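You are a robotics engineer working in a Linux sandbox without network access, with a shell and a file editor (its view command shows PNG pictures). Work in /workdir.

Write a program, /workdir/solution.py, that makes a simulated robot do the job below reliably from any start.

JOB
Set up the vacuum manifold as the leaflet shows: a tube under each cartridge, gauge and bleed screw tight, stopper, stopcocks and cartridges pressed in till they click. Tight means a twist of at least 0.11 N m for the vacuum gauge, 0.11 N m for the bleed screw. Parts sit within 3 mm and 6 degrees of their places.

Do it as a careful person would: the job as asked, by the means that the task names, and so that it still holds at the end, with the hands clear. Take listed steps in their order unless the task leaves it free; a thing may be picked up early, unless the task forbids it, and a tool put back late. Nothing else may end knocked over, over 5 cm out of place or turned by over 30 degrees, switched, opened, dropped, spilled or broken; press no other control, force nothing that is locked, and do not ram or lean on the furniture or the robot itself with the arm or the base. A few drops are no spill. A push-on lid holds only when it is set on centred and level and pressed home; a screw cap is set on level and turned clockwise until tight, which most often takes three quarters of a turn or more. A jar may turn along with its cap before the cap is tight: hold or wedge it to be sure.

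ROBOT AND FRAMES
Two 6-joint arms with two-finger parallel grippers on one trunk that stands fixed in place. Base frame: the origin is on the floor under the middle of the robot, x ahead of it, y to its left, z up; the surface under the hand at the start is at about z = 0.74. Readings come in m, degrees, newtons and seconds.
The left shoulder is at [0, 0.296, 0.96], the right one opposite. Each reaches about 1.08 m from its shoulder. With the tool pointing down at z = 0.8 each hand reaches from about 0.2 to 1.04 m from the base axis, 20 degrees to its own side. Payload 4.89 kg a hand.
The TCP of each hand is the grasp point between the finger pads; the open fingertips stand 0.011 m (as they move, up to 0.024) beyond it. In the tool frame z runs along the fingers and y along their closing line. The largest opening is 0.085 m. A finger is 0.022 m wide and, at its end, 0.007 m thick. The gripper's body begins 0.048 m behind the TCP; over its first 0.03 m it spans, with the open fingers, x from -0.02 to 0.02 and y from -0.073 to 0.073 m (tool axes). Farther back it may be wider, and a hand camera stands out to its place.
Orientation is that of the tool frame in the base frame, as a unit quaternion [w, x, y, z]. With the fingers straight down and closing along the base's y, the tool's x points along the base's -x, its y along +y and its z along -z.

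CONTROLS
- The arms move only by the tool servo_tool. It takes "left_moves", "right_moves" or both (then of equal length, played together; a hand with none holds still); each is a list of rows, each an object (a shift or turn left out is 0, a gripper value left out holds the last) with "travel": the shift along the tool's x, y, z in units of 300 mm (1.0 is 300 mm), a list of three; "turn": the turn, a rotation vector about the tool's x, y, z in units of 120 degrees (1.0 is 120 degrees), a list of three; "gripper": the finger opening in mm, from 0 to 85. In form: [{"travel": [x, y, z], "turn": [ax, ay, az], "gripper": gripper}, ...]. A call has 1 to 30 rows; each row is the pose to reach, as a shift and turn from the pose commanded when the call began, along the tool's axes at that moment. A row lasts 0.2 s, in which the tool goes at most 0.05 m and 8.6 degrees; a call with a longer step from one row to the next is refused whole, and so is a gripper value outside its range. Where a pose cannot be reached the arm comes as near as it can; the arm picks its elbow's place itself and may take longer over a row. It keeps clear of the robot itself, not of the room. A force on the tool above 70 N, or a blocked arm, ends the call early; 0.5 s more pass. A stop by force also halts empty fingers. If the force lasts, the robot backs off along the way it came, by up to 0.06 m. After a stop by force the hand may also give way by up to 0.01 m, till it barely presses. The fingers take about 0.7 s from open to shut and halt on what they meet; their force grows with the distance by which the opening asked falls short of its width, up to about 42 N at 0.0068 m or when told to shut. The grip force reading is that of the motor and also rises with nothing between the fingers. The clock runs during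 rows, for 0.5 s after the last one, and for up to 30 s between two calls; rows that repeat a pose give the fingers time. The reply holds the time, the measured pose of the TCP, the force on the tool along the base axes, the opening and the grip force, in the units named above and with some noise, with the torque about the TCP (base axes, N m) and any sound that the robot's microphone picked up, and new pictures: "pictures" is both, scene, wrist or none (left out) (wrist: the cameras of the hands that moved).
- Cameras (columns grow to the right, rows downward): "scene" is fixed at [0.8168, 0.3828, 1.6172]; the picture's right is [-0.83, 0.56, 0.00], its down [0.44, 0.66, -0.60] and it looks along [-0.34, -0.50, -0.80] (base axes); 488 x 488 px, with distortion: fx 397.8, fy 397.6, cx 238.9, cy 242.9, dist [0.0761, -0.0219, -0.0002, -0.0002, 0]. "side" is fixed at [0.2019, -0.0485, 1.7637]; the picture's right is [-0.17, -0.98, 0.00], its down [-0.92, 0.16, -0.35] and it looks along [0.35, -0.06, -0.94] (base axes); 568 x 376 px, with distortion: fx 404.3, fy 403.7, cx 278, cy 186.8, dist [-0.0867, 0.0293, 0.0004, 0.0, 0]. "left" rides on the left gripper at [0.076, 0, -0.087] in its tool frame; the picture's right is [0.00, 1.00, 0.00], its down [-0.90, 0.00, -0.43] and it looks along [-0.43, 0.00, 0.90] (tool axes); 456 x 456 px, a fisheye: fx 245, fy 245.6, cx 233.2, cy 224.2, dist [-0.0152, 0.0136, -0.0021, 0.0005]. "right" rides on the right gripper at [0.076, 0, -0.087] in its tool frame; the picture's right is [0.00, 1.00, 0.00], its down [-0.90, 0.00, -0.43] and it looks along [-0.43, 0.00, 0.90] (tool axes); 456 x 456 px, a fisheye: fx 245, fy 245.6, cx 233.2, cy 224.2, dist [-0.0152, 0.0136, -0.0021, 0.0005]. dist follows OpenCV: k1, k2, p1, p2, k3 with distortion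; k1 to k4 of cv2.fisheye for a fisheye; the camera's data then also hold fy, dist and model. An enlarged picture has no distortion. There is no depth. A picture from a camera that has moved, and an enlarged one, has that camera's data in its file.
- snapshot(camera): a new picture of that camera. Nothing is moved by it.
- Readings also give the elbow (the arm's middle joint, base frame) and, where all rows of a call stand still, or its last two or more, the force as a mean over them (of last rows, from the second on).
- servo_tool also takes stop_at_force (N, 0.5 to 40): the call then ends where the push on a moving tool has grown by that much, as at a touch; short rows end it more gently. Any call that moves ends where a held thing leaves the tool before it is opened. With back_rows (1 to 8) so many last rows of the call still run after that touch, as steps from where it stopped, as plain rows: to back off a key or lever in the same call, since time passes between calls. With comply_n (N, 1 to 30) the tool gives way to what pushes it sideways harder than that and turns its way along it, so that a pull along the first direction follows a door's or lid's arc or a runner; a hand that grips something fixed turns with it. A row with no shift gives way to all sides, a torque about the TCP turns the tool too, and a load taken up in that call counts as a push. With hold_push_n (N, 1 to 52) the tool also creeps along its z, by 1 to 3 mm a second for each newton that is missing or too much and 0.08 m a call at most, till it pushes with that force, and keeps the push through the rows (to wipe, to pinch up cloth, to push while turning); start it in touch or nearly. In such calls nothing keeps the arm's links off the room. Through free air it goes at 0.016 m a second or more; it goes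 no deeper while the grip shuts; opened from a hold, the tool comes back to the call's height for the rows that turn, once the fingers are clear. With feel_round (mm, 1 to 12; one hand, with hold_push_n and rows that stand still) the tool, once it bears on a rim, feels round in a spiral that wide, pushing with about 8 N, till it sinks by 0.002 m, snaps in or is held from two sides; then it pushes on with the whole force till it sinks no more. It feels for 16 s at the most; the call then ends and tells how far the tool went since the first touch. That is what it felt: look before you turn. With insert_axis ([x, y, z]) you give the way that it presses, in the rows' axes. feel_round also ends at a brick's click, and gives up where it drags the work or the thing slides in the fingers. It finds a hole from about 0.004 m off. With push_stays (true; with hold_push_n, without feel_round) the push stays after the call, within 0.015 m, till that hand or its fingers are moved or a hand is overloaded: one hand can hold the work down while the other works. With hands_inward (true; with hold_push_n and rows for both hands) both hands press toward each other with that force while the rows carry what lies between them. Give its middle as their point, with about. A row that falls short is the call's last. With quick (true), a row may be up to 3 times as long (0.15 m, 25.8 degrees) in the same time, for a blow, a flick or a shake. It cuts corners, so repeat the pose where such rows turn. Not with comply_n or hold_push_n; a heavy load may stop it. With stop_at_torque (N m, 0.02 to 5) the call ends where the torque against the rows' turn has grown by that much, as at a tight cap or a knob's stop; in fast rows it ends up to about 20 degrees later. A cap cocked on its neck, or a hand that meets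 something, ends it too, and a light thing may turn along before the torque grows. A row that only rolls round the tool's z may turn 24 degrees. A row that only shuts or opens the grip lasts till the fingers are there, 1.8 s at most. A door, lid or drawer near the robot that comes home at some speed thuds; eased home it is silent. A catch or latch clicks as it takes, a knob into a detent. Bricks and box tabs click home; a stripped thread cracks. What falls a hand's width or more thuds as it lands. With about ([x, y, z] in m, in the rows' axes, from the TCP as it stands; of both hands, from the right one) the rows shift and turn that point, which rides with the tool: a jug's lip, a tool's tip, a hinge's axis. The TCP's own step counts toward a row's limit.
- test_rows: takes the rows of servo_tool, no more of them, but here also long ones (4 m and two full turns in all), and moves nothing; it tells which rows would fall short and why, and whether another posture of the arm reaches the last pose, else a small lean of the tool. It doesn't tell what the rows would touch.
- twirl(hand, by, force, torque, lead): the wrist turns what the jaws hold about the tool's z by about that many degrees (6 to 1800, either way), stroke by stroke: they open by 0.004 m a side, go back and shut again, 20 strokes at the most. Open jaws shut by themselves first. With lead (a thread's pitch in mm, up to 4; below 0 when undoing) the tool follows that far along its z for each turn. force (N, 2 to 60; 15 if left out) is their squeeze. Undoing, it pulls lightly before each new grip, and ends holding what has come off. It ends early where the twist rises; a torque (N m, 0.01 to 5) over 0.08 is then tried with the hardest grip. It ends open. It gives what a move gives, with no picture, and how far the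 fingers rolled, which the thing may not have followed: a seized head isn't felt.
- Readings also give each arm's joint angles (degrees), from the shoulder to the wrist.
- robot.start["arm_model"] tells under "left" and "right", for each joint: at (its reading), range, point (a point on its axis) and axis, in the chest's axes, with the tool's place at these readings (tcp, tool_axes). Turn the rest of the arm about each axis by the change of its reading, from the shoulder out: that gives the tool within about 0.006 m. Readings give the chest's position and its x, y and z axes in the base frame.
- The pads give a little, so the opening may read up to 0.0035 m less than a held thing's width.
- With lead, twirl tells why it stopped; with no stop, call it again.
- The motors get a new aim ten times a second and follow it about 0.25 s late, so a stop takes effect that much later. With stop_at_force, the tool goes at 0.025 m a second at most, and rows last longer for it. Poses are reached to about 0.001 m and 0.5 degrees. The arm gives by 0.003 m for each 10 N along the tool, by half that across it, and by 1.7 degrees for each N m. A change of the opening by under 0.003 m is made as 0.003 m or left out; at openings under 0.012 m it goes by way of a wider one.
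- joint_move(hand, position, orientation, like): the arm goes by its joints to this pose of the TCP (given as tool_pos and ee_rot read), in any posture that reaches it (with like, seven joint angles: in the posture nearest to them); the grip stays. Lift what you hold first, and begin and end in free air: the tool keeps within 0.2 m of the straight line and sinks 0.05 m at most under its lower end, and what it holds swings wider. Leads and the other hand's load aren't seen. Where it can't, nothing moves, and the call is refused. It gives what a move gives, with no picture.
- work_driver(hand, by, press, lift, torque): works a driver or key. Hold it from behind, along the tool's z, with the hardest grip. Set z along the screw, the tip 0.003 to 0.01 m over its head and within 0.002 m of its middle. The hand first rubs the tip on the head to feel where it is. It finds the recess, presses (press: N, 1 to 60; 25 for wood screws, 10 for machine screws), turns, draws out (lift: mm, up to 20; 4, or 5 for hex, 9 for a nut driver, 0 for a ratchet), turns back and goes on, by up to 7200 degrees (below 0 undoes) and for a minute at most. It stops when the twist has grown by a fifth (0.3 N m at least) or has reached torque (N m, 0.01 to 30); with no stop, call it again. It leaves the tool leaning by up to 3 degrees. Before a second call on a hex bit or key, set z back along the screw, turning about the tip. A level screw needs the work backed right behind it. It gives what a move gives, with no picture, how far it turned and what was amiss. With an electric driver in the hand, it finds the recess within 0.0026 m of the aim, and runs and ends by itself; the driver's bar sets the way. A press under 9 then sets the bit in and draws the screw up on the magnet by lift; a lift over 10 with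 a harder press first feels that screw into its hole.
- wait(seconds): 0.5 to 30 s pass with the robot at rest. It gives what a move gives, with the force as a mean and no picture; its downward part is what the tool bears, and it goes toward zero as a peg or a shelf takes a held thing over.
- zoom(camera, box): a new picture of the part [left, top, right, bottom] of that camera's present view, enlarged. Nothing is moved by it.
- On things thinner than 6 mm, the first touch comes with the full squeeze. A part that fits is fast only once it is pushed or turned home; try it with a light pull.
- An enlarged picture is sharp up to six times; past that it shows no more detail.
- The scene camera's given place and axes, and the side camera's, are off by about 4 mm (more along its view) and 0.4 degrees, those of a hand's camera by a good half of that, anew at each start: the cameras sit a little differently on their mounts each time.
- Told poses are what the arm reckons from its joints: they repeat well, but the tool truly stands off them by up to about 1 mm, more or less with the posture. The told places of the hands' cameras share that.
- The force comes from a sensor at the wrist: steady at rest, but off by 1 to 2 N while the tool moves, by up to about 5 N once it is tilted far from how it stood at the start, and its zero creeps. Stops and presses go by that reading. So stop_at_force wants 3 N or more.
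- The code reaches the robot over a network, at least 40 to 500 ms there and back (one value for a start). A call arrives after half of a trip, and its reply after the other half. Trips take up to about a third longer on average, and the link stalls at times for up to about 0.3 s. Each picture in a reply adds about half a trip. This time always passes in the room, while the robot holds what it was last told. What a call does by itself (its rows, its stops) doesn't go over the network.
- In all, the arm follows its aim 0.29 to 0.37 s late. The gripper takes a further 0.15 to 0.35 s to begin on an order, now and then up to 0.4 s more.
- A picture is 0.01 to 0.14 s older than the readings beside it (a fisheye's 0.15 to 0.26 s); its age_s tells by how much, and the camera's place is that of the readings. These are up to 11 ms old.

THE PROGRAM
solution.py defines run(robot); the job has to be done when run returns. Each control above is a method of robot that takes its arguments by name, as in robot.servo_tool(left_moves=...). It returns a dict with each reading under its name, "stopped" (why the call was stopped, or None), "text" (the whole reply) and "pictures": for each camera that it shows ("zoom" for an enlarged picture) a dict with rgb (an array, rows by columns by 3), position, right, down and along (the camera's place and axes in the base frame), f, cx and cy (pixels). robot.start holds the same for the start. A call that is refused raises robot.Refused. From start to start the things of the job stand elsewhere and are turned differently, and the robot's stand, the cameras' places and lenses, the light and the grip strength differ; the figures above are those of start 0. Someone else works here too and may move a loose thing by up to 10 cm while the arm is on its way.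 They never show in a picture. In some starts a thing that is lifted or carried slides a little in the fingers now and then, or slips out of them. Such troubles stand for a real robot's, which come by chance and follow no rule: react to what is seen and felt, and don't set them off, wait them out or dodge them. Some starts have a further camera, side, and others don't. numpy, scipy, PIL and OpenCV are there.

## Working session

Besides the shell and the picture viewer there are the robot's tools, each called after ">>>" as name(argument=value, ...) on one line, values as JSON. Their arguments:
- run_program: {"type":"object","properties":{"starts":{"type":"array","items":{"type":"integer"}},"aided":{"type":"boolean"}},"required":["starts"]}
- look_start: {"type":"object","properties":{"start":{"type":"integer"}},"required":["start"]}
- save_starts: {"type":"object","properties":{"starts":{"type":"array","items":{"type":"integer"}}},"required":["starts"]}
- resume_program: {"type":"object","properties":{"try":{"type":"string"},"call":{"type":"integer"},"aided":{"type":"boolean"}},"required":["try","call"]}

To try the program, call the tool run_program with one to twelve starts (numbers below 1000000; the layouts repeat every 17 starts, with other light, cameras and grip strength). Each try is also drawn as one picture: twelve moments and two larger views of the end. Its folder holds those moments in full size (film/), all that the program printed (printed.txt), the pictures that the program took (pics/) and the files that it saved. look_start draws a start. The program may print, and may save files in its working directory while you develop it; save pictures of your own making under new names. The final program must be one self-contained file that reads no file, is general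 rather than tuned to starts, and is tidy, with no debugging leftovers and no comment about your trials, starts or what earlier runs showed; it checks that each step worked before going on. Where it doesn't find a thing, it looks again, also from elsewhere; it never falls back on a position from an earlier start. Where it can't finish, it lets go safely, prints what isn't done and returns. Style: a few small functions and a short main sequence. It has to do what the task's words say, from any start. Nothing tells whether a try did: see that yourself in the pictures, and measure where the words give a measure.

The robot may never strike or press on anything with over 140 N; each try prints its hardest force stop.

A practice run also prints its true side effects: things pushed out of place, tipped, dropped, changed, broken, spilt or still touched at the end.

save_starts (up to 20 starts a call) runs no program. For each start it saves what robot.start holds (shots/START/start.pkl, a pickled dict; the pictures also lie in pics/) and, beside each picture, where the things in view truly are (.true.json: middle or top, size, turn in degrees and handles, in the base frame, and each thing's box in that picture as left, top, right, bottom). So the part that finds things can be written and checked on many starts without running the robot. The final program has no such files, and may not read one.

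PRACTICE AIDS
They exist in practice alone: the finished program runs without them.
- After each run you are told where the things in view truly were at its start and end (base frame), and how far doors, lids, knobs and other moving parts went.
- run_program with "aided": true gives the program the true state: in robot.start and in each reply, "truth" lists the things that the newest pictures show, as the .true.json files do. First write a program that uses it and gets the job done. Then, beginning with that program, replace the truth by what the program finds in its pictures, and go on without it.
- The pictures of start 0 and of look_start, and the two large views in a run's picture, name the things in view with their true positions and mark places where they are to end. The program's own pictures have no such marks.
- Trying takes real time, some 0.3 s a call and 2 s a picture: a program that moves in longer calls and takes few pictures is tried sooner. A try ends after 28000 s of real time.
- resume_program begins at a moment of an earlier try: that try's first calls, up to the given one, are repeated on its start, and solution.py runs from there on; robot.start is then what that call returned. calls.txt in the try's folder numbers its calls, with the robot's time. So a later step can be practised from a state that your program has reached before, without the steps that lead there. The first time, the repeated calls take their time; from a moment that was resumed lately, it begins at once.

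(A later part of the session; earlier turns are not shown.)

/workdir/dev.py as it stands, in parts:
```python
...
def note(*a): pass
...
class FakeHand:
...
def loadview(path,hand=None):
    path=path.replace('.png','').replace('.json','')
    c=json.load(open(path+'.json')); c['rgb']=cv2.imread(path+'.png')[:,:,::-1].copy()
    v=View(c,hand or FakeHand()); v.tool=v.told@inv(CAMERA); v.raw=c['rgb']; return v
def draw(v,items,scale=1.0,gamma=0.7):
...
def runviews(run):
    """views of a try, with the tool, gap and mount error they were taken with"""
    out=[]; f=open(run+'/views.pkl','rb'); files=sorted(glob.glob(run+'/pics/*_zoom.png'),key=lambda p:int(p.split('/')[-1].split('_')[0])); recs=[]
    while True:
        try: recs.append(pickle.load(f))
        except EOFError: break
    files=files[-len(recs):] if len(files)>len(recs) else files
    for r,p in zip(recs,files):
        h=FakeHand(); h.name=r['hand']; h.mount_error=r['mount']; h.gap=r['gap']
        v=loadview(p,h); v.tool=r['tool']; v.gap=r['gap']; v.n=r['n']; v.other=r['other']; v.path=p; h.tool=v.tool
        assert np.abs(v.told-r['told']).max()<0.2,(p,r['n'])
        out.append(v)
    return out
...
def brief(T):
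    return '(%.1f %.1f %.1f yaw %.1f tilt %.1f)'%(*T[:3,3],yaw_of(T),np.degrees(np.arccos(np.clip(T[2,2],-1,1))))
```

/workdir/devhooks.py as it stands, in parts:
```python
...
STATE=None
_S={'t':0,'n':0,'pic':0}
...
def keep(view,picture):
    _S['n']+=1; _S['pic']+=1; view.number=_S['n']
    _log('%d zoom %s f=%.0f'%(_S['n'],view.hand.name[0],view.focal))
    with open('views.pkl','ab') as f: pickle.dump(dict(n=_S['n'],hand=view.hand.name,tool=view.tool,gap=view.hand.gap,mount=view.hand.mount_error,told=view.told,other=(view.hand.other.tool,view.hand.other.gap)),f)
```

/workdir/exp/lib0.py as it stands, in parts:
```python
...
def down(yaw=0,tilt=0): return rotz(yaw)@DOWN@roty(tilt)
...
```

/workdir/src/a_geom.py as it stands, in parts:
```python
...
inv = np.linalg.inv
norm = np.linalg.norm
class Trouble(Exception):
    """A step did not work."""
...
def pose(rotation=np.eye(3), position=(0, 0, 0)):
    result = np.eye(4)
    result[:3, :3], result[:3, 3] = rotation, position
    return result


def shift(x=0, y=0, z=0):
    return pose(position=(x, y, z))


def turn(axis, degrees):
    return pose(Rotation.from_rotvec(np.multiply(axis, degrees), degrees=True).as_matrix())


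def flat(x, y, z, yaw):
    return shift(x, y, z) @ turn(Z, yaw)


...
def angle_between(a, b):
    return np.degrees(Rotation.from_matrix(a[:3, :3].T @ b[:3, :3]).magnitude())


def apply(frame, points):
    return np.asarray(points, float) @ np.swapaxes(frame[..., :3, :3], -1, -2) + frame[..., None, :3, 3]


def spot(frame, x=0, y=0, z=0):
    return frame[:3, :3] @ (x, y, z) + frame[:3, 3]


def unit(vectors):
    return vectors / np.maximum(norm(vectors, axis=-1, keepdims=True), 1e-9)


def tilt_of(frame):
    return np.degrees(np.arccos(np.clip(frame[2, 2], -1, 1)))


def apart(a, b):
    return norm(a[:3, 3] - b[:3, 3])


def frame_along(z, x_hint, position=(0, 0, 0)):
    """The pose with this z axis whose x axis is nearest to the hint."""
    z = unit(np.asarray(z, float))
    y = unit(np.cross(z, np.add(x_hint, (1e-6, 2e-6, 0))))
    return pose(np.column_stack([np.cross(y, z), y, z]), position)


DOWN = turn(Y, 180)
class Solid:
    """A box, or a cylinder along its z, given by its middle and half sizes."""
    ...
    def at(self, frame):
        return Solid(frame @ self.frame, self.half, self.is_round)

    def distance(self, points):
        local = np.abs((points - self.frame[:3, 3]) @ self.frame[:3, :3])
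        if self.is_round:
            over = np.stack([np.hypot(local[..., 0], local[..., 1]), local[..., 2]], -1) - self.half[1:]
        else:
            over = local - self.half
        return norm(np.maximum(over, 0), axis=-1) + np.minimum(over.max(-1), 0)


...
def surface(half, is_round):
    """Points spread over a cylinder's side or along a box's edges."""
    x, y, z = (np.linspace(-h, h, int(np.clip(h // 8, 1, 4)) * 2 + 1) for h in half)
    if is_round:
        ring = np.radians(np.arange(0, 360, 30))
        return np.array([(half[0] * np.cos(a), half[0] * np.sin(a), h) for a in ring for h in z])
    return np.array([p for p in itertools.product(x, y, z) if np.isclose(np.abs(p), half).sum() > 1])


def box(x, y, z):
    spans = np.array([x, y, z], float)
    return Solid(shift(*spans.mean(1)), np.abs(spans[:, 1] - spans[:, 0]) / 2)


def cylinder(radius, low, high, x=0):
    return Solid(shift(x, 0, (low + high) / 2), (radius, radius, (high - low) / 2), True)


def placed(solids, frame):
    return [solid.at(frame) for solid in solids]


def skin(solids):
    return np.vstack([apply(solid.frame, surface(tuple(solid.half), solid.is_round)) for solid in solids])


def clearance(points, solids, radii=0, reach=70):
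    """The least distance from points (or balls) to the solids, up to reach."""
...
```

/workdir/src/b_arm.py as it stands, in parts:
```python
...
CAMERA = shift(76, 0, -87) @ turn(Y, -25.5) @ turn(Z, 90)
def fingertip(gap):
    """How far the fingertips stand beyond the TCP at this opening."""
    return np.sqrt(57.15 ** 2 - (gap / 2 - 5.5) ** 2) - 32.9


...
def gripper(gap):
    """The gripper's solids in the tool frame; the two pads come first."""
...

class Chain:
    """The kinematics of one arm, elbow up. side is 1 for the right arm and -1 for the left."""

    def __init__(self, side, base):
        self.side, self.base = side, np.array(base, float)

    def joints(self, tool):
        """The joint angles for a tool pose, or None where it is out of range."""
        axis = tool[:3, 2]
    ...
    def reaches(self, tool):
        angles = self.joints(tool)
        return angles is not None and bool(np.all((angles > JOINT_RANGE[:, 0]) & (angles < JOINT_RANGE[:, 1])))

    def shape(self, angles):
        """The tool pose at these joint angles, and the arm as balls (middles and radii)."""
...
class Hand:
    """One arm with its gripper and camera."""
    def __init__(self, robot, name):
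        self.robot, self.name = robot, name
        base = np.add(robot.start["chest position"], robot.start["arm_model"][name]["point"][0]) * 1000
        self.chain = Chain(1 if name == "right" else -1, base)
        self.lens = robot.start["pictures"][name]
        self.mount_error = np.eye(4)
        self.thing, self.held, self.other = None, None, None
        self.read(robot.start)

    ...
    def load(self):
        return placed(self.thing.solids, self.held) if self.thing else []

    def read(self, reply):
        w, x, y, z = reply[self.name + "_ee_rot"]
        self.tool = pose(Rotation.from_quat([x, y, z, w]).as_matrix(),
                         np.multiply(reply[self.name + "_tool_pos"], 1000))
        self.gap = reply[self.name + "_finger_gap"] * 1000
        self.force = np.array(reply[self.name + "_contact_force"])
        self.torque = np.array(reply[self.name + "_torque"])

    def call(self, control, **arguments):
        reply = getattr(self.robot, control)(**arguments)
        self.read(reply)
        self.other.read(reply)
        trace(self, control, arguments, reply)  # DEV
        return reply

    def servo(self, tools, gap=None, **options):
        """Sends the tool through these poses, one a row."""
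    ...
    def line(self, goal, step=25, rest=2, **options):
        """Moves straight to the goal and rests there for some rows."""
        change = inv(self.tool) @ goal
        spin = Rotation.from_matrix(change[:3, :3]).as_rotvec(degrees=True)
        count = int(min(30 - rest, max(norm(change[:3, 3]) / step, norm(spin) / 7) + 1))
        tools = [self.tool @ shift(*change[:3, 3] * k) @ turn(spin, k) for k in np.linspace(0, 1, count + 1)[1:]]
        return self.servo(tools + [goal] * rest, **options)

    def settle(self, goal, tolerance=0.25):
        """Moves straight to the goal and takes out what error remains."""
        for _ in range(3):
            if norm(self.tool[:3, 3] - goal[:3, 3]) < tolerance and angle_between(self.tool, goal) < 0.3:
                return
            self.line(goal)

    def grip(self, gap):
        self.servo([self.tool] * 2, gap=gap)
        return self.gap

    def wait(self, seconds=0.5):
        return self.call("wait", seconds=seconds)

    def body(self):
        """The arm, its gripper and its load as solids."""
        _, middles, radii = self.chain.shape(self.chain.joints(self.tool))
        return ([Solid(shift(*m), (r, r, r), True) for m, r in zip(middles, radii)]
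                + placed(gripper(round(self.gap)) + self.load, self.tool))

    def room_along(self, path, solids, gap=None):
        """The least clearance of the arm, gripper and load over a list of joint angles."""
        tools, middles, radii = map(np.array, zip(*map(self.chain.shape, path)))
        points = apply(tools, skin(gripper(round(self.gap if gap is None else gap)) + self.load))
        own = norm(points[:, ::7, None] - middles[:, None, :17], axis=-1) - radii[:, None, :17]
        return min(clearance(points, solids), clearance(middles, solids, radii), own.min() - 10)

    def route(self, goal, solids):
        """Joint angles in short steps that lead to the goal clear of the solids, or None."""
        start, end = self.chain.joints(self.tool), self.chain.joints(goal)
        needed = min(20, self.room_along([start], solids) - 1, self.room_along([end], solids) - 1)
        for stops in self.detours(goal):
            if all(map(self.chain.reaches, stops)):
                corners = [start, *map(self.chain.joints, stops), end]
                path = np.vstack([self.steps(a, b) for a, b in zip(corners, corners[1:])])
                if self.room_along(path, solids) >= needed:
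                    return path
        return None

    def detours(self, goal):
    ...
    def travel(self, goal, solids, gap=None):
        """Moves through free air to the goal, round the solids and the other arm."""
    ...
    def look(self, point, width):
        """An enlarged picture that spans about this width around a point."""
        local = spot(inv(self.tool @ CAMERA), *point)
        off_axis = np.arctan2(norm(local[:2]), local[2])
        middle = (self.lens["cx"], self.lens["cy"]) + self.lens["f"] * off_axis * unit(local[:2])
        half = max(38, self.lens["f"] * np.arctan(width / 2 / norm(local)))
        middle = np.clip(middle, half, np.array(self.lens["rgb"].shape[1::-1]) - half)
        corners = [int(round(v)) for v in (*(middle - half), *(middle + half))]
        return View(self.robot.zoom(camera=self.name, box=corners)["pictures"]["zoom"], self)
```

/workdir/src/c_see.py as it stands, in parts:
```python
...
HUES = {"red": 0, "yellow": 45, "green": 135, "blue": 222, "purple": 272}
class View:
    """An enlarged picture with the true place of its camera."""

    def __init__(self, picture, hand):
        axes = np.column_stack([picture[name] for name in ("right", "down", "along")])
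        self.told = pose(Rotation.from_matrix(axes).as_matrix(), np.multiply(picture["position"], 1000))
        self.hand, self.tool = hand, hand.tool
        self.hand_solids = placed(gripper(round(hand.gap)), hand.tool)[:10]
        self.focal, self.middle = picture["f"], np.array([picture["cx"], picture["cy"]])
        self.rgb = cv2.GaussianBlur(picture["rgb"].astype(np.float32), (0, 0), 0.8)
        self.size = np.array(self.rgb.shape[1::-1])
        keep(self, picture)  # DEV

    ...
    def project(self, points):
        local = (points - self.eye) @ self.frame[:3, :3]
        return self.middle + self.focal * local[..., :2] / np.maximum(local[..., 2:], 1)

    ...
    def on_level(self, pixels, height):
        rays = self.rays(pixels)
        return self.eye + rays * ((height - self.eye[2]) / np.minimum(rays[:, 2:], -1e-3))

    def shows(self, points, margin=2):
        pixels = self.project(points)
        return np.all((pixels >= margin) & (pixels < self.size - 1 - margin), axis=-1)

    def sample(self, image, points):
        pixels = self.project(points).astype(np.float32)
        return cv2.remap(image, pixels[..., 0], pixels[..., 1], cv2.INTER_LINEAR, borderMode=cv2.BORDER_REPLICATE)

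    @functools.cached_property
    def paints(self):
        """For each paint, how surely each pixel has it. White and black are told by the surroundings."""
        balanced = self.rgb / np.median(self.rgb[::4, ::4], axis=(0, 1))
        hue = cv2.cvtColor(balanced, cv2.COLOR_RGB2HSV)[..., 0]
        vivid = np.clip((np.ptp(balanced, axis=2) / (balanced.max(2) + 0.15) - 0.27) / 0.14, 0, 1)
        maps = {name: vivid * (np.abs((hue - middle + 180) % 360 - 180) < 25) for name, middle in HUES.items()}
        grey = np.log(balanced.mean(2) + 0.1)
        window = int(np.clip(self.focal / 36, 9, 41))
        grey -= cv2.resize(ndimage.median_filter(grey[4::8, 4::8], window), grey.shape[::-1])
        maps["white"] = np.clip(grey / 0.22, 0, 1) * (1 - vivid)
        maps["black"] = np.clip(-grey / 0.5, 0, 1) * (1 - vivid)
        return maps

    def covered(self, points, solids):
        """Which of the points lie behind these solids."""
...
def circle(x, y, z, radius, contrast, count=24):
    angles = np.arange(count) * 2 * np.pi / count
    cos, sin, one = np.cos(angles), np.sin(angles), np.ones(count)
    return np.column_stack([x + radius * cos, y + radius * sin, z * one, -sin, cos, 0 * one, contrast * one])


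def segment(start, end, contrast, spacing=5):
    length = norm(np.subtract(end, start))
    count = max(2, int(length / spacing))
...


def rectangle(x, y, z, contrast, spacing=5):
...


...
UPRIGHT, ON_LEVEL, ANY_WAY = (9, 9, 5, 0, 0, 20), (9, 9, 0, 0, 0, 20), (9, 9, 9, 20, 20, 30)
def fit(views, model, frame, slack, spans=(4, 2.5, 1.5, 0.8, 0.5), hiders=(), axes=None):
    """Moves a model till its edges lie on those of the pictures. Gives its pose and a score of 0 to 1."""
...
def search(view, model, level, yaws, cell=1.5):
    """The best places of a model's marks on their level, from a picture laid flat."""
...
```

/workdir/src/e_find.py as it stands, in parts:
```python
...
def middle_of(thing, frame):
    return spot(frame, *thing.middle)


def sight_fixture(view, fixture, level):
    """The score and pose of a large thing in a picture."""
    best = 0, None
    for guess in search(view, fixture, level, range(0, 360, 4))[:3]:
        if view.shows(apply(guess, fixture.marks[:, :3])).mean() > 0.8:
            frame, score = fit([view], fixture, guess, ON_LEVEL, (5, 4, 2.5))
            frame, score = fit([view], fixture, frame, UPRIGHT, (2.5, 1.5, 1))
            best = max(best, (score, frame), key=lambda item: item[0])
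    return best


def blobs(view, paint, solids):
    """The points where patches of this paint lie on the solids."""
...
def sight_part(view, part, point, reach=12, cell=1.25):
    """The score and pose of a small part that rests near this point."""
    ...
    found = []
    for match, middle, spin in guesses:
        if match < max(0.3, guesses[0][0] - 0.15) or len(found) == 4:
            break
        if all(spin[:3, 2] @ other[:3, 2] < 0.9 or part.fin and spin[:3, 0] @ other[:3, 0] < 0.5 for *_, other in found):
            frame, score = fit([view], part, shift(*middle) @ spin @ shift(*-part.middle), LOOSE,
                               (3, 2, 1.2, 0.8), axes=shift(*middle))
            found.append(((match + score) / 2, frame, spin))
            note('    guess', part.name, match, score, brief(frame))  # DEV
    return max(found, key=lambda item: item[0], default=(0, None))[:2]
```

View /workdir/v/a.png

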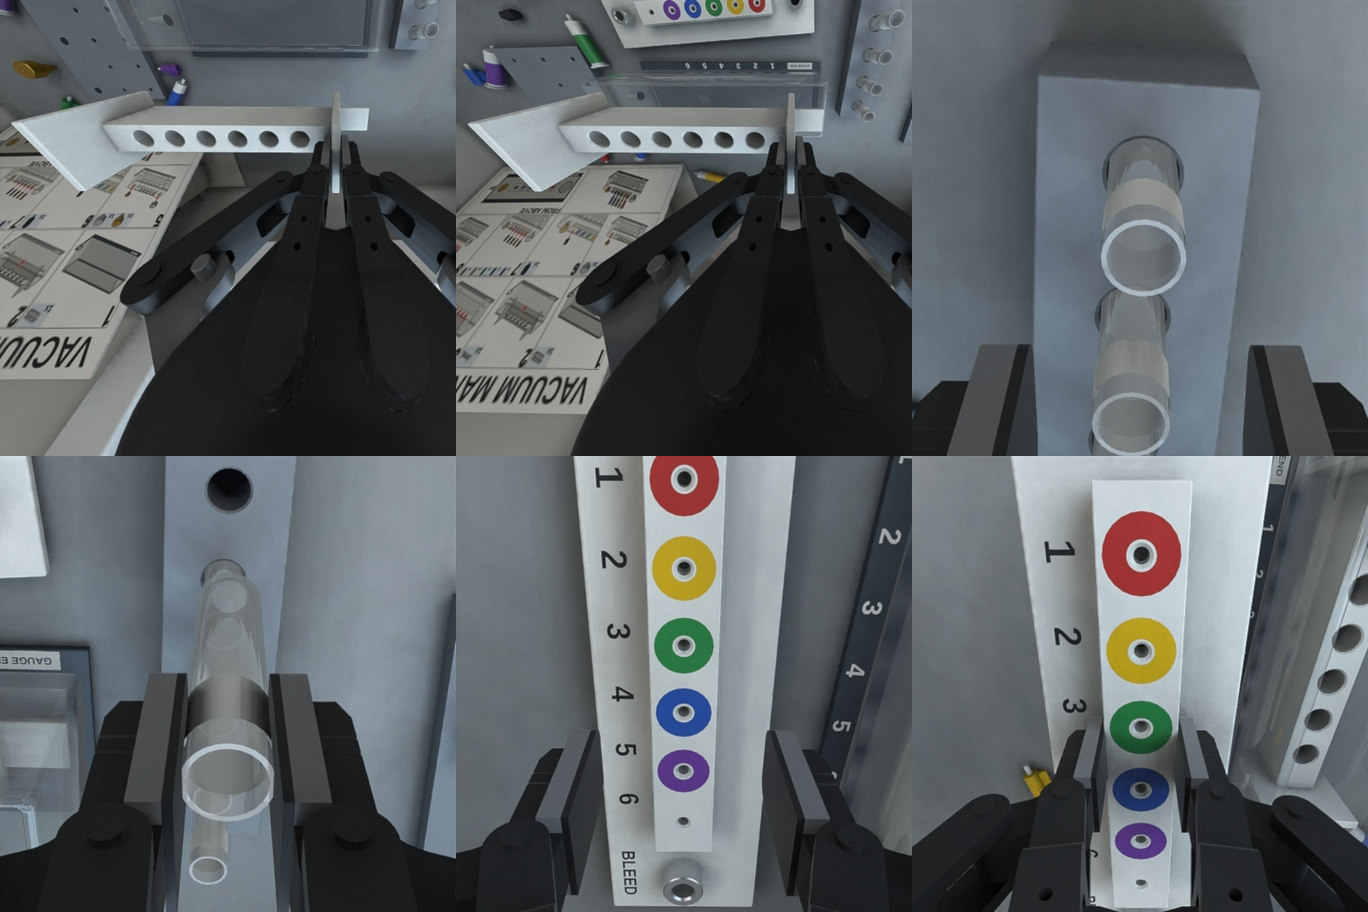

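```bash
cd /workdir && python3 - <<'E'
def sub(p,a,b):
    s=open(p).read(); assert s.count(a)==1,(p,a,s.count(a)); open(p,'w').write(s.replace(a,b))
# geometry
sub('src/a_geom.py','''    def distance(self, points):
        local''','''    @functools.cached_property
    def points(self):
        return apply(self.frame, surface(tuple(self.half), self.is_round))

    def distance(self, points):
        local''')
sub('src/a_geom.py','int(np.clip(h // 8, 1, 4)) * 2 + 1','int(np.clip(h // 5, 1, 4)) * 2 + 1')
sub('src/a_geom.py','''np.vstack([apply(solid.frame, surface(tuple(solid.half), solid.is_round)) for solid in solids])''','''np.vstack([solid.points for solid in solids])''')
# arm
sub('src/b_arm.py','''class Chain:''','''def gripper_room(tool, gap, solids):
    """The clearance of the empty gripper at this pose."""
    parts = gripper(round(gap, 1))
    near = [solid for solid in solids if solid.half.max() < 40 and solid.distance(tool[:3, 3]) < 70]
    least = clearance(apply(tool, skin(parts)), solids)
    return min(least, clearance(apply(inv(tool), skin(near)), parts)) if near and least > 0 else least


class Chain:''')
sub('src/b_arm.py','''    def body(self):
        """The arm, its gripper and its load as solids."""
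        _, middles, radii = self.chain.shape(self.chain.joints(self.tool))
        return ([Solid(shift(*m), (r, r, r), True) for m, r in zip(middles, radii)]
                + placed(gripper(round(self.gap)) + self.load, self.tool))
''','''    def arm(self, tool):
        """The links of the arm as solids, with the tool at this pose."""
        _, middles, radii = self.chain.shape(self.chain.joints(tool))
        return [Solid(shift(*middle), (radius,) * 3, True) for middle, radius in zip(middles, radii)]

    def body(self):
        return self.arm(self.tool) + placed(gripper(round(self.gap)) + self.load, self.tool)

    def arm_fits(self, tool, solids):
        """Whether the arm reaches this pose with its links well clear of the solids."""
        if not self.chain.reaches(tool):
            return False
        _, middles, radii = self.chain.shape(self.chain.joints(tool))
        return clearance(middles, solids, radii) > 12
''')
sub('src/b_arm.py','''        needed = min(20, self.room_along([start], solids) - 1, self.room_along([end], solids) - 1)
        for stops in self.detours(goal):
''','''        at_start, at_end = self.room_along([start], solids), self.room_along([end], solids)
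        needed = min(20, at_start - 1, at_end - 1)
        for stops in self.detours(goal) if at_end > 0 else ():
''')
sub('src/b_arm.py','''        self.thing, self.held, self.other = None, None, None
''','''        self.park = shift(400, -340 * self.chain.side, 1100) @ DOWN
        self.thing = self.grasp = self.held = self.other = None
''')
sub('src/b_arm.py','''["pictures"]["zoom"], self)''','''["pictures"]["zoom"], self, norm(local))''')
sub('src/c_see.py','def __init__(self, picture, hand):','def __init__(self, picture, hand, distance):')
sub('src/c_see.py','''        self.hand, self.tool = hand, hand.tool
''','''        self.hand, self.distance = hand, distance
''')
sub('src/c_see.py','window = int(np.clip(self.focal / 36, 9, 41))','window = int(min(11 * self.focal / self.distance, 41))')
sub('dev.py','''v=View(c,hand or FakeHand());''','''v=View(c,hand or FakeHand(),(c['position'][2]*1000-745)/max(.3,-c['along'][2]));''')
sub('devhooks.py','tool=view.tool,gap','distance=view.distance,tool=view.hand.tool,gap')
sub('dev.py',"v.n=r['n'];","v.n=r['n']; v.distance=r.get('distance',v.distance);")
E
cat > src/d_models.py <<'E'
# ---------------------------------------------------------------- the things
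# Large things have x along their row of holes (gauge end first), y away from the printed numbers
# and their origin in the middle of their underside. Small parts have z along their axis and their
# origin at the tip of their stem.

PORTS = np.arange(-70, 71, 28)
TUBE_SEATS = np.arange(-76, 77, 38)
BOSS = 119
RIM = 97
ROUND = range(0, 360, 15)

# A grasp is the tool's pose in a thing's frame, the width gripped, the opening to come with, a cost
# and what it is good for: to "seat" the thing, to "pass" it to the other hand or only to "shift" it.
Grasp = namedtuple("Grasp", "pose width opening cost use")

# A seat is the thing that carries it, the pose on that, the turns about z that are as good, and the
# height over it from which the way leads straight down.
Seat = namedtuple("Seat", "carrier pose yaws rise")


def from_above(tip, width, opening, cost=0, yaws=ROUND, leans=(0,)):
    """Grasps with the fingertips at this point; at yaw 0 they close along the thing's y."""
    return [Grasp(flat(*tip, yaw) @ DOWN @ turn(Y, lean) @ shift(z=-fingertip(width)), width, opening,
                  cost + abs(lean), "seat") for lean in leans for yaw in yaws]


class Pads:
    """The edges of a hand's own finger pads, by which its camera is calibrated."""

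    def edges(self, view, frame):
        tip, lines = fingertip(view.hand.gap), []
        for side in (1, -1):
            y = side * view.hand.gap / 2
            lines += [segment((11, y + 1.75 * side, tip - 35), (11, y + 1.75 * side, tip - 4), -side, 1),
                      segment((11, y + 6.85 * side, tip - 35), (11, y + 6.85 * side, tip - 4), side, 1),
                      segment((10.4, y + 0.5 * side, tip - 1), (10.4, y + 6 * side, tip - 1), side, 0.4),
                      segment((-11, y, tip - 28), (-11, y, tip - 5), side, 1),
                      segment((-7, y, tip), (7, y, tip), side, 1)]
        return np.vstack(lines)


class Fixture:
    """A large thing.

    marks are edges on one level, to search by. slab (half length, half width, low, high, contrast)
    is a block whose outline shows. glances are the points to look at for an exact measure, and
    sure is the least score of a fit that is believed.
    """

    def __init__(self, name, solids, marks, more=(), slab=None, glass=(), glances=(), sure=0.5, tops=(), seat=None):
        self.name, self.opaque, self.solids = name, solids, [*solids, *glass]
        self.marks, self.more, self.slab = np.vstack(marks), more, slab
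        self.glances, self.sure, self.tops, self.seat = glances, sure, tops, seat
        self.middle = np.array([0, 0, self.marks[0, 2]])

    def edges(self, view, frame):
        lines = [self.marks, *self.more]
        if self.slab:
            x, y, low, high, contrast = self.slab
            corners = np.array([(-x, -y), (x, -y), (x, y), (-x, y)])
            eye = spot(inv(frame), *view.eye)[:2]
            for a, b in zip(corners, np.roll(corners, -1, 0)):
                z = low if (eye - a) @ (a + b) > 0 else high
                lines.append(segment((*a, z), (*b, z), contrast, min(5, norm(b - a) / 30)))
        lines = np.vstack(lines)
        return lines[~view.covered(apply(frame, lines[:, :3]), placed(self.opaque, frame))]


def tube_stand(count):
    """The tube stand with tubes left in its last seats."""
    rims = [circle(x, 0, 79, radius, side) for x in TUBE_SEATS[5 - count:] for radius, side in ((8, 1), (6.9, -1))]
    holes = [circle(x, 0, 32, 8.8, -1) for x in TUBE_SEATS[:5 - count]]
    marks, more = (rims, holes) if count > 2 else (holes, rims)
    return Fixture("tube stand", [box((-99, 99), (-25, 25), (0, 32))], marks, more, slab=(99, 25, 0.3, 31.7, 0))


TANK = Fixture(
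    "tank", [box((-149, 149), (-50, 50), (0, 4))],
    [rectangle((-135.7, -95.3), (-48.8, -38.8), 4, 1, 1.5), rectangle((-149, 149), (-50, 50), 4, -1, 8)],
    slab=(149, 50, 0.3, 3.7, -1), glances=[(-105, -45, 4), (105, -45, 4)], sure=0.33,
    glass=[box((-143.5, 143.5), (-36.5, 36.5), (4, 9)), box((143.5, 170), (-7, 7), (10, 40))]
    + [box((-143.5, 143.5), (32.5 * side, 36.5 * side), (9, RIM)) for side in (1, -1)]
    + [box((139.5 * side, 143.5 * side), (-36.5, 36.5), (9, RIM)) for side in (1, -1)])
RACK = Fixture(
    "rack", [box((-98, 98), (-14, 14), (0, 45)), box((-138, 138), (-14, 14), (0, 4)),
             box((-104, -98), (-31, 31), (0, 76)), box((98, 104), (-31, 31), (0, 76))],
    [circle(x, 0, 45, 8.5, -1) for x in PORTS]
    + [segment((-90 * side, -13.9 * side, 45), (90 * side, -13.9 * side, 45), 1, 8) for side in (1, -1)],
    [rectangle((x - 3, x + 3), (-31, 31), 75.8, 0, 4) for x in (-101, 101)]
    + [segment((-90, y, 0.2), (90, y, 0.2), 0, 6) for y in (-13.9, 13.9)],
    glances=[(-55, 0, 45), (55, 0, 45)], seat=Seat(TANK, shift(z=9), (0, 180), 100),
    tops=[grasp for x in (-101, 101) for grasp in from_above((x, 0, 53), 6, 26, 0, (90, -90), (0, 15, -15))])
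LID = Fixture(
    "lid", [box((-145, 145), (-38, 38), (6, 13.5)), box((-139, 139), (-32, 32), (0, 6)),
            box((-88, 88), (-13, 13), (13.5, 29.8)), cylinder(10, 13.5, 25.8, -BOSS), cylinder(10, 13.5, 25.8, BOSS)],
    [circle(x, 0, 30, 10.9, -1, 32) for x in PORTS[:5]] + [circle(x, 0, 30, 4.35, 1, 8) for x in PORTS[:5]],
    [circle(PORTS[5], 0, 28.9, 2.3, -1, 12)] + [circle(x, 0, 25.7, 9.9, 0, 20) for x in (-BOSS, BOSS)],
    slab=(145, 38, 6.3, 13.2, 0), glances=[(-65, 0, 30), (65, 0, 30)], seat=Seat(TANK, shift(z=91), (0,), 20),
    tops=from_above((0, 0, 16.5), 26, 46, 0, (0, 180), (0, 15, -15)))
WIDE_HOLES = [(0, -47, 12), (78.4, -47, 12)]
PLATE = Fixture(
    "parts plate", [box((-96, 96), (-68, 68), (0, 12))],
    [circle(x, y, 12, 3, -1, 10) for x in np.arange(-2, 3) * 39.2 for y in (47, 0)]
    + [circle(-78.4, -47, 12, 3, -1, 10)] + [circle(*hole, 5.5, -1, 12) for hole in WIDE_HOLES])
STAND = tube_stand(5)


def surroundings(plate):
    """The walls, the window sill, the leaflets and the other kit, which stand round the parts plate."""
    leaflets = [box((0, 10), y, (0, 312)).at(shift(x) @ turn(Y, 30.5))
                for x, y in ((134, (-271, 149)), (119, (730, 1150)))]
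    return placed([box((-900, 700), (-400, -278), (0, 1500)), box((350, 700), (-400, 1600), (0, 1500)),
                   box((272, 400), (191, 1600), (160, 208)), box((-95, 100), (612, 760), (0, 65)),
                   box((-190, 100), (815, 1200), (0, 130)), *leaflets], shift(*plate[:3, 3]))


class Part:
    """A small part made of sections (radius, low, high, paint) and perhaps a fin.

    tops are the grasps by which it is put into its seat; holds are the stretches (low, high, width)
    by which it can be picked up from the side.
    """

    def __init__(self, name, sections, seat, tops, holds, fin=None, more=(), sure=0.45):
        self.name, self.sections, self.seat, self.tops, self.holds, self.fin = name, sections, seat, tops, holds, fin
        self.solids = self.opaque = [cylinder(*section[:3]) for section in sections] + [fin] * bool(fin)
        self.paints = [section[3] for section in sections] + [sections[-1][3]] * bool(fin)
        self.length, self.sure = sections[-1][2], sure
        self.middle = np.array([0, 0, self.length / 2])
        self.glances = [self.middle]
        self.rims = np.vstack([*more, *(circle(0, 0, z, radius - 0.2, 0, int(4 * radius + 8))
                                        for radius, low, high, _ in sections for z in (low + 0.15, high - 0.15))])

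    def edges(self, view, frame):
        eye = spot(inv(frame), *view.eye)
        lines = [self.rims]
        for radius, low, high, _ in self.sections:
            spread = np.arccos(min(1, radius / np.hypot(eye[0], eye[1])))
            for angle in np.arctan2(eye[1], eye[0]) + np.array([spread, -spread]):
                x, y = radius * np.cos(angle), radius * np.sin(angle)
                if high - low > 3 and spread > 0.5:
                    lines.append(segment((x, y, low + 1), (x, y, high - 1), 0, 1.2))
        if self.fin:
            (x, _, z), (dx, dy, dz) = self.fin.frame[:3, 3], self.fin.half - 0.2
            for y in (-dy, dy):
                corners = [(x - dx, y, z - dz), (x + dx, y, z - dz), (x + dx, y, z + dz), (x - dx, y, z + dz)]
                lines += [segment(a, b, 0, 1) for a, b in zip(corners, corners[1:])]
        lines = np.vstack(lines)
        return lines[~view.covered(apply(frame, lines[:, :3]), placed(self.solids, frame))]


STEM = (2.15, 0, 9)
TUBES = [Part(f"tube {number}", [(6, 0, 3, "glass"), (8, 3, 52, "glass"), (8, 52, 68, "white"), (8.1, 68, 75, "glass")],
              Seat(RACK, shift(x, 0, 4.5), ROUND, 95), from_above((0, 0, 55), 16, 28) + from_above((0, 0, 64), 16, 28, 40),
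              [(4, 30, 16), (25, 52, 16), (50, 75, 16)], more=[circle(0, 0, 75, 6.9, -1, 32)], sure=0.3)
         for number, x in enumerate(PORTS[:5], 1)]
GAUGE = Part("gauge", [(4.5, 0, 10, "yellow"), (7.5, 10, 19, "yellow"), (20, 19, 39.5, "steel"), (18.3, 39.5, 40, "white")],
             Seat(LID, shift(-BOSS, 0, 16), ROUND, 22), from_above((0, 0, 24), 40, 56) + from_above((0, 0, 31), 40, 56, 40),
             [(10, 17.5, 15), (0, 8.5, 9), (19, 40, 40)])
BLEED = Part("bleed screw", [(4.5, 0, 10, "yellow"), (7.5, 10, 16, "yellow"), (13.5, 16, 30, "yellow")],
             Seat(LID, shift(BOSS, 0, 16), ROUND, 22), from_above((0, 0, 18), 27, 42) + from_above((0, 0, 23), 27, 42, 40),
             [(0, 8.5, 9), (16, 30, 27)])
STOPPER = Part("stopper", [(*STEM, "black"), (6.5, 9, 26, "black")], Seat(LID, shift(PORTS[5], 0, 21), ROUND, 20),
               from_above((0, 0, 14), 13, 25) + from_above((0, 0, 19), 13, 25, 40), [(0, 7.5, 4.3), (9, 26, 13)])
STOPCOCKS = [Part(f"{colour} stopcock", [(*STEM, "white"), (6.5, 9, 35, colour)], Seat(LID, flat(x, 0, 21, -90), (0,), 20),
                  from_above((3.5, 0, 17), 20, 32, 0, (90, -90)) + from_above((0, 0, 29), 13, 23, 60),
                  [(0, 7.5, 4.3), (29, 35, 13)], box((6, 13.5), (-2, 2), (12, 28)))
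             for colour, x in zip(HUES, PORTS)]
CARTRIDGES = [Part(f"{colour} cartridge", [(*STEM, "white"), (7.75, 9, 27, "white"), (7.75, 27, 68.5, colour),
                                           (7.75, 68.5, 71, "white"), (10.5, 71, 73, "white")],
                   Seat(LID, shift(x, 0, 47), ROUND, 20), from_above((0, 0, 31.5), 15.5, 31),
                   [(9, 29, 15.5), (0, 7.5, 4.3), (25, 47, 15.5), (46, 68, 15.5)])
              for colour, x in zip(HUES, PORTS)]
FITTINGS = [GAUGE, BLEED, STOPPER, *STOPCOCKS, *CARTRIDGES]
E
python3 - <<'E'
def sub(p,a,b):
    s=open(p).read(); assert s.count(a)==1,(p,a,s.count(a)); open(p,'w').write(s.replace(a,b))
import os; os.chdir('/workdir')
sub('src/e_find.py','''    for guess in search(view, fixture, level, range(0, 360, 4))[:3]:
        if view.shows(apply(guess, fixture.marks[:, :3])).mean() > 0.8:
''','''    centre = shift(*fixture.marks[:, :3].mean(0))
    guesses = search(view, fixture, level, range(0, 360, 4))[:3]
    for guess in guesses + [guesses[0] @ centre @ turn(Z, 180) @ inv(centre)]:
        if view.shows(apply(guess, fixture.marks[:, :3])).mean() > 0.9:
''')
sub('src/e_find.py','''            note('    guess', part.name, match, score, brief(frame))  # DEV
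''','')
E
cat > src/f_bench.py <<'E'
# ---------------------------------------------------------------- the bench

TABLE = 740


class Bench:
    """The two hands, and where the things round them are."""

    def __init__(self, robot):
        self.hands = left, right = Hand(robot, "left"), Hand(robot, "right")
        left.other, right.other = right, left
        self.room = [box((200, 1500), (-900, 900), (0, 950))]
        self.at, self.last_seen, self.seated, self.decoys = {}, {}, [], []

    def solids(self, without=None, level=TABLE):
        things = [placed(thing.solids, frame) for thing, frame in self.at.items() if thing is not without]
        return [box((100, 1500), (-900, 1500), (0, level)), *self.room, *itertools.chain(*things)]

    def seat_of(self, thing):
        return self.at[thing.seat.carrier] @ thing.seat.pose

    def update(self, thing, frame):
        """Notes a thing's pose. What is assembled moves as one."""
        group = [TANK, *self.seated]
        if thing in group and thing in self.at:
            change = frame @ inv(self.at[thing])
            self.at.update({member: change @ self.at[member] for member in group})
        self.at[thing] = frame

    def forget(self, thing):
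        self.last_seen[thing] = middle_of(thing, self.at.pop(thing))

    def park(self, hand):
        if apart(hand.tool, hand.park) > 5:
            hand.travel(hand.park, self.solids())

    def go(self, hand, goal, gap=None):
        """Takes a hand to the goal, with the other one out of the way unless it holds something."""
        if not hand.other.thing:
            self.park(hand.other)
        hand.travel(goal, self.solids(), gap)

    def view(self, point, direction, distance, width):
        """A picture of a point from about this direction, by a free hand; None if none gets there."""
        solids, options = self.solids(), []
        for hand, spin, lean in itertools.product(self.hands, range(-150, 151, 30), (0, 0.25, 0.55)):
            along = unit(np.add(direction, lean * unit((point - hand.chain.base) * (1, 1, 0))))
            tool = (frame_along(along, -X, point) @ turn(Z, spin) @ shift(z=-distance) @ turn(Y, 4)
                    @ shift(*-CAMERA[:3, 3]))
            options.append((effort(hand, tool) + 120 * lean, hand, tool))
        for _, hand, tool in sorted(options, key=lambda option: option[0]):
            near = solids + (hand.other.body() if hand.other.thing else hand.other.arm(hand.other.park))
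            if not hand.thing and hand.arm_fits(tool, near) and gripper_room(tool, 85, near) > 20:
                self.go(hand, tool, 85)
                return hand.look(point, width)
        return None

    def survey(self, focus, near=False):
        """Yields pictures of the table: from above, nearest to the focus first, then from the sides."""
        if near:
            yield from filter(None, [self.view(focus, -Z, 280, 320)])
        middle = self.at[PLATE][:3, 3] if PLATE in self.at else np.array([730, -330, TABLE])
        rows = (-90, 110, 310, 500) if PLATE in self.at else (0, 200)
        for columns, direction in (((-150, 100), -Z), ((-270, -20, 200), (0.2, 0.3, -1)), ((-150, 100), (0.4, -0.3, -1))):
            places = [middle + (x, y, 0) for x in columns for y in rows]
            for place in sorted(places, key=lambda place: norm(place - focus)):
                yield from filter(None, [self.view(place, direction, 400, 470)])


def effort(hand, tool):
    """A cost for how far a pose is from the hand's present one and from its own side."""
    return 0.15 * angle_between(hand.tool, tool) + 0.03 * apart(hand.tool, tool) + 0.05 * apart(hand.park, tool)


def calibrate(bench):
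    """Finds how each camera sits on its mount from the look of its own finger pads."""
    for hand in bench.hands:
        hand.travel(hand.park, bench.solids(), gap=50)
        hand.wait()
        view = hand.look(spot(hand.tool, z=5), 80)
        view.hand_solids = []
        frame, score = fit([view], Pads(), hand.tool, (9, 9, 9, 0, 0, 0), (4, 3, 2, 1.2, 0.8, 0.5, 0.4))
        hand.mount_error = shift(*view.told[:3, :3].T @ (hand.tool[:3, 3] - frame[:3, 3]))
        note('mount', hand.mount_error[:3, 3], score)  # DEV


def find_fixtures(bench, wanted, focus, near=False):
    """Looks over the table until all these large things are found."""
    wanted = list(wanted)
    for view in bench.survey(focus, near):
        for fixture in list(wanted):
            tubes = [tube for tube in TUBES if tube not in bench.seated and tube not in bench.last_seen]
            model = tube_stand(len(tubes)) if fixture is STAND else fixture
            level = bench.at[fixture][2, 3] if fixture in bench.seated else TABLE
            score, frame = sight_fixture(view, model, level)
            note('sight', fixture.name, float(score), frame is not None and brief(frame))  # DEV
            if score > model.sure:
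                wanted.remove(fixture)
                bench.update(fixture, frame)
                if fixture is STAND:
                    bench.at.update({tube: frame @ shift(x, 0, 4) for tube, x in zip(tubes[::-1], TUBE_SEATS[::-1])})
        if not wanted:
            return
    raise Trouble(f"the {wanted[0].name} was not found")


def sightings(bench, view, parts):
    """The small parts that a picture seems to show, each as score, part and pose."""
    fixed = [thing for thing in bench.at if thing not in parts]
    solids = [box((0, 2000), (-2000, 2000), (0, TABLE)), *bench.room]
    solids += [solid for thing in fixed for solid in placed(thing.opaque, bench.at[thing])]
    decoys = [*bench.decoys, *apply(bench.at[PLATE], WIDE_HOLES)]
    known = [solid for thing in fixed if isinstance(thing, Part) for solid in placed(thing.solids, bench.at[thing])]
    known += placed([box((-90, 60), (-13, 13), (28, 31))], bench.at[LID]) if LID in bench.at else []
    for paint in view.paints:
        suspects = [part for part in parts if paint in part.paints and (paint != "white" or part in (GAUGE, *TUBES))]
        for point in blobs(view, paint, solids) if suspects else ():
            on_room = clearance([point], bench.room) < 3 and point[2] > TABLE + (40 if paint in HUES else 12)
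            if (on_room or clearance([point], known) < 4 or norm(np.subtract(decoys, point), axis=1).min() < 6
                    or view.covered(point[None], view.hand_solids)[0]):
                continue
            score, frame, part = max(((*sight_part(view, part, point), part) for part in suspects), key=lambda s: s[0])
            if score > 0:
                slant = 1 + unit(point - view.eye)[2]
                note('  sight', part.name, float(score), 'slant', float(slant), brief(frame))  # DEV
                yield score - 0.25 * slant, part, frame


def find_parts(bench, wanted, focus, near=False):
    """Looks over the table until the first of these small parts is found, and for a while for the others."""
    held = [hand.thing for hand in bench.hands]
    parts = [part for part in dict.fromkeys([*wanted, *FITTINGS]) if part not in bench.seated + held]
    best = dict.fromkeys(parts, 0.55)
    for count, view in enumerate(bench.survey(focus, near), 1):
        for score, part, frame in list(sightings(bench, view, parts)):
            if score > best[part]:
                best[part], bench.at[part] = score, frame
        if all(best[part] > 0.66 for part in wanted) or count >= 7 and wanted[0] in bench.at:
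            return
    raise Trouble(f"the {wanted[0].name} was not found")


def find(bench, thing):
    """Finds a thing that is not where it was thought to be, or that was not seen yet."""
    if thing in bench.at:
        return
    focus = bench.last_seen.get(thing)
    if isinstance(thing, Fixture):
        find_fixtures(bench, [thing], focus, near=True)
    elif focus is not None:
        find_parts(bench, [thing], focus * (1, 1, 0) + TABLE * Z, near=True)
    elif thing in TUBES:
        find_fixtures(bench, [STAND], bench.at[STAND][:3, 3], near=True)
    else:
        missing = [part for part in FITTINGS if part not in bench.at]
        find_parts(bench, [thing, *missing], bench.at[PLATE][:3, 3])


def find_everything_large(bench):
    find_fixtures(bench, [PLATE], np.array([830, -400, TABLE]))
    bench.room = surroundings(bench.at[PLATE])
    find_fixtures(bench, [TANK, RACK, LID, STAND], bench.at[PLATE][:3, 3] + (0, 330, 0))
E
cat > src/g_plan.py <<'E'
# ---------------------------------------------------------------- choosing grasps

HOVER = 45


@functools.cache
def side_grasps(part):
    """Grasps from the +x side of a part: across its axis at a slant, and from end to end."""
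    pad = np.array([(x, 0, z) for x in range(-11, 12) for z in range(-37, 1)])
    girth = max(section[0] for section in part.sections) + 1.5
    free_from = max(spot(grasp.pose, z=fingertip(grasp.width))[2] for grasp in part.tops) - 1
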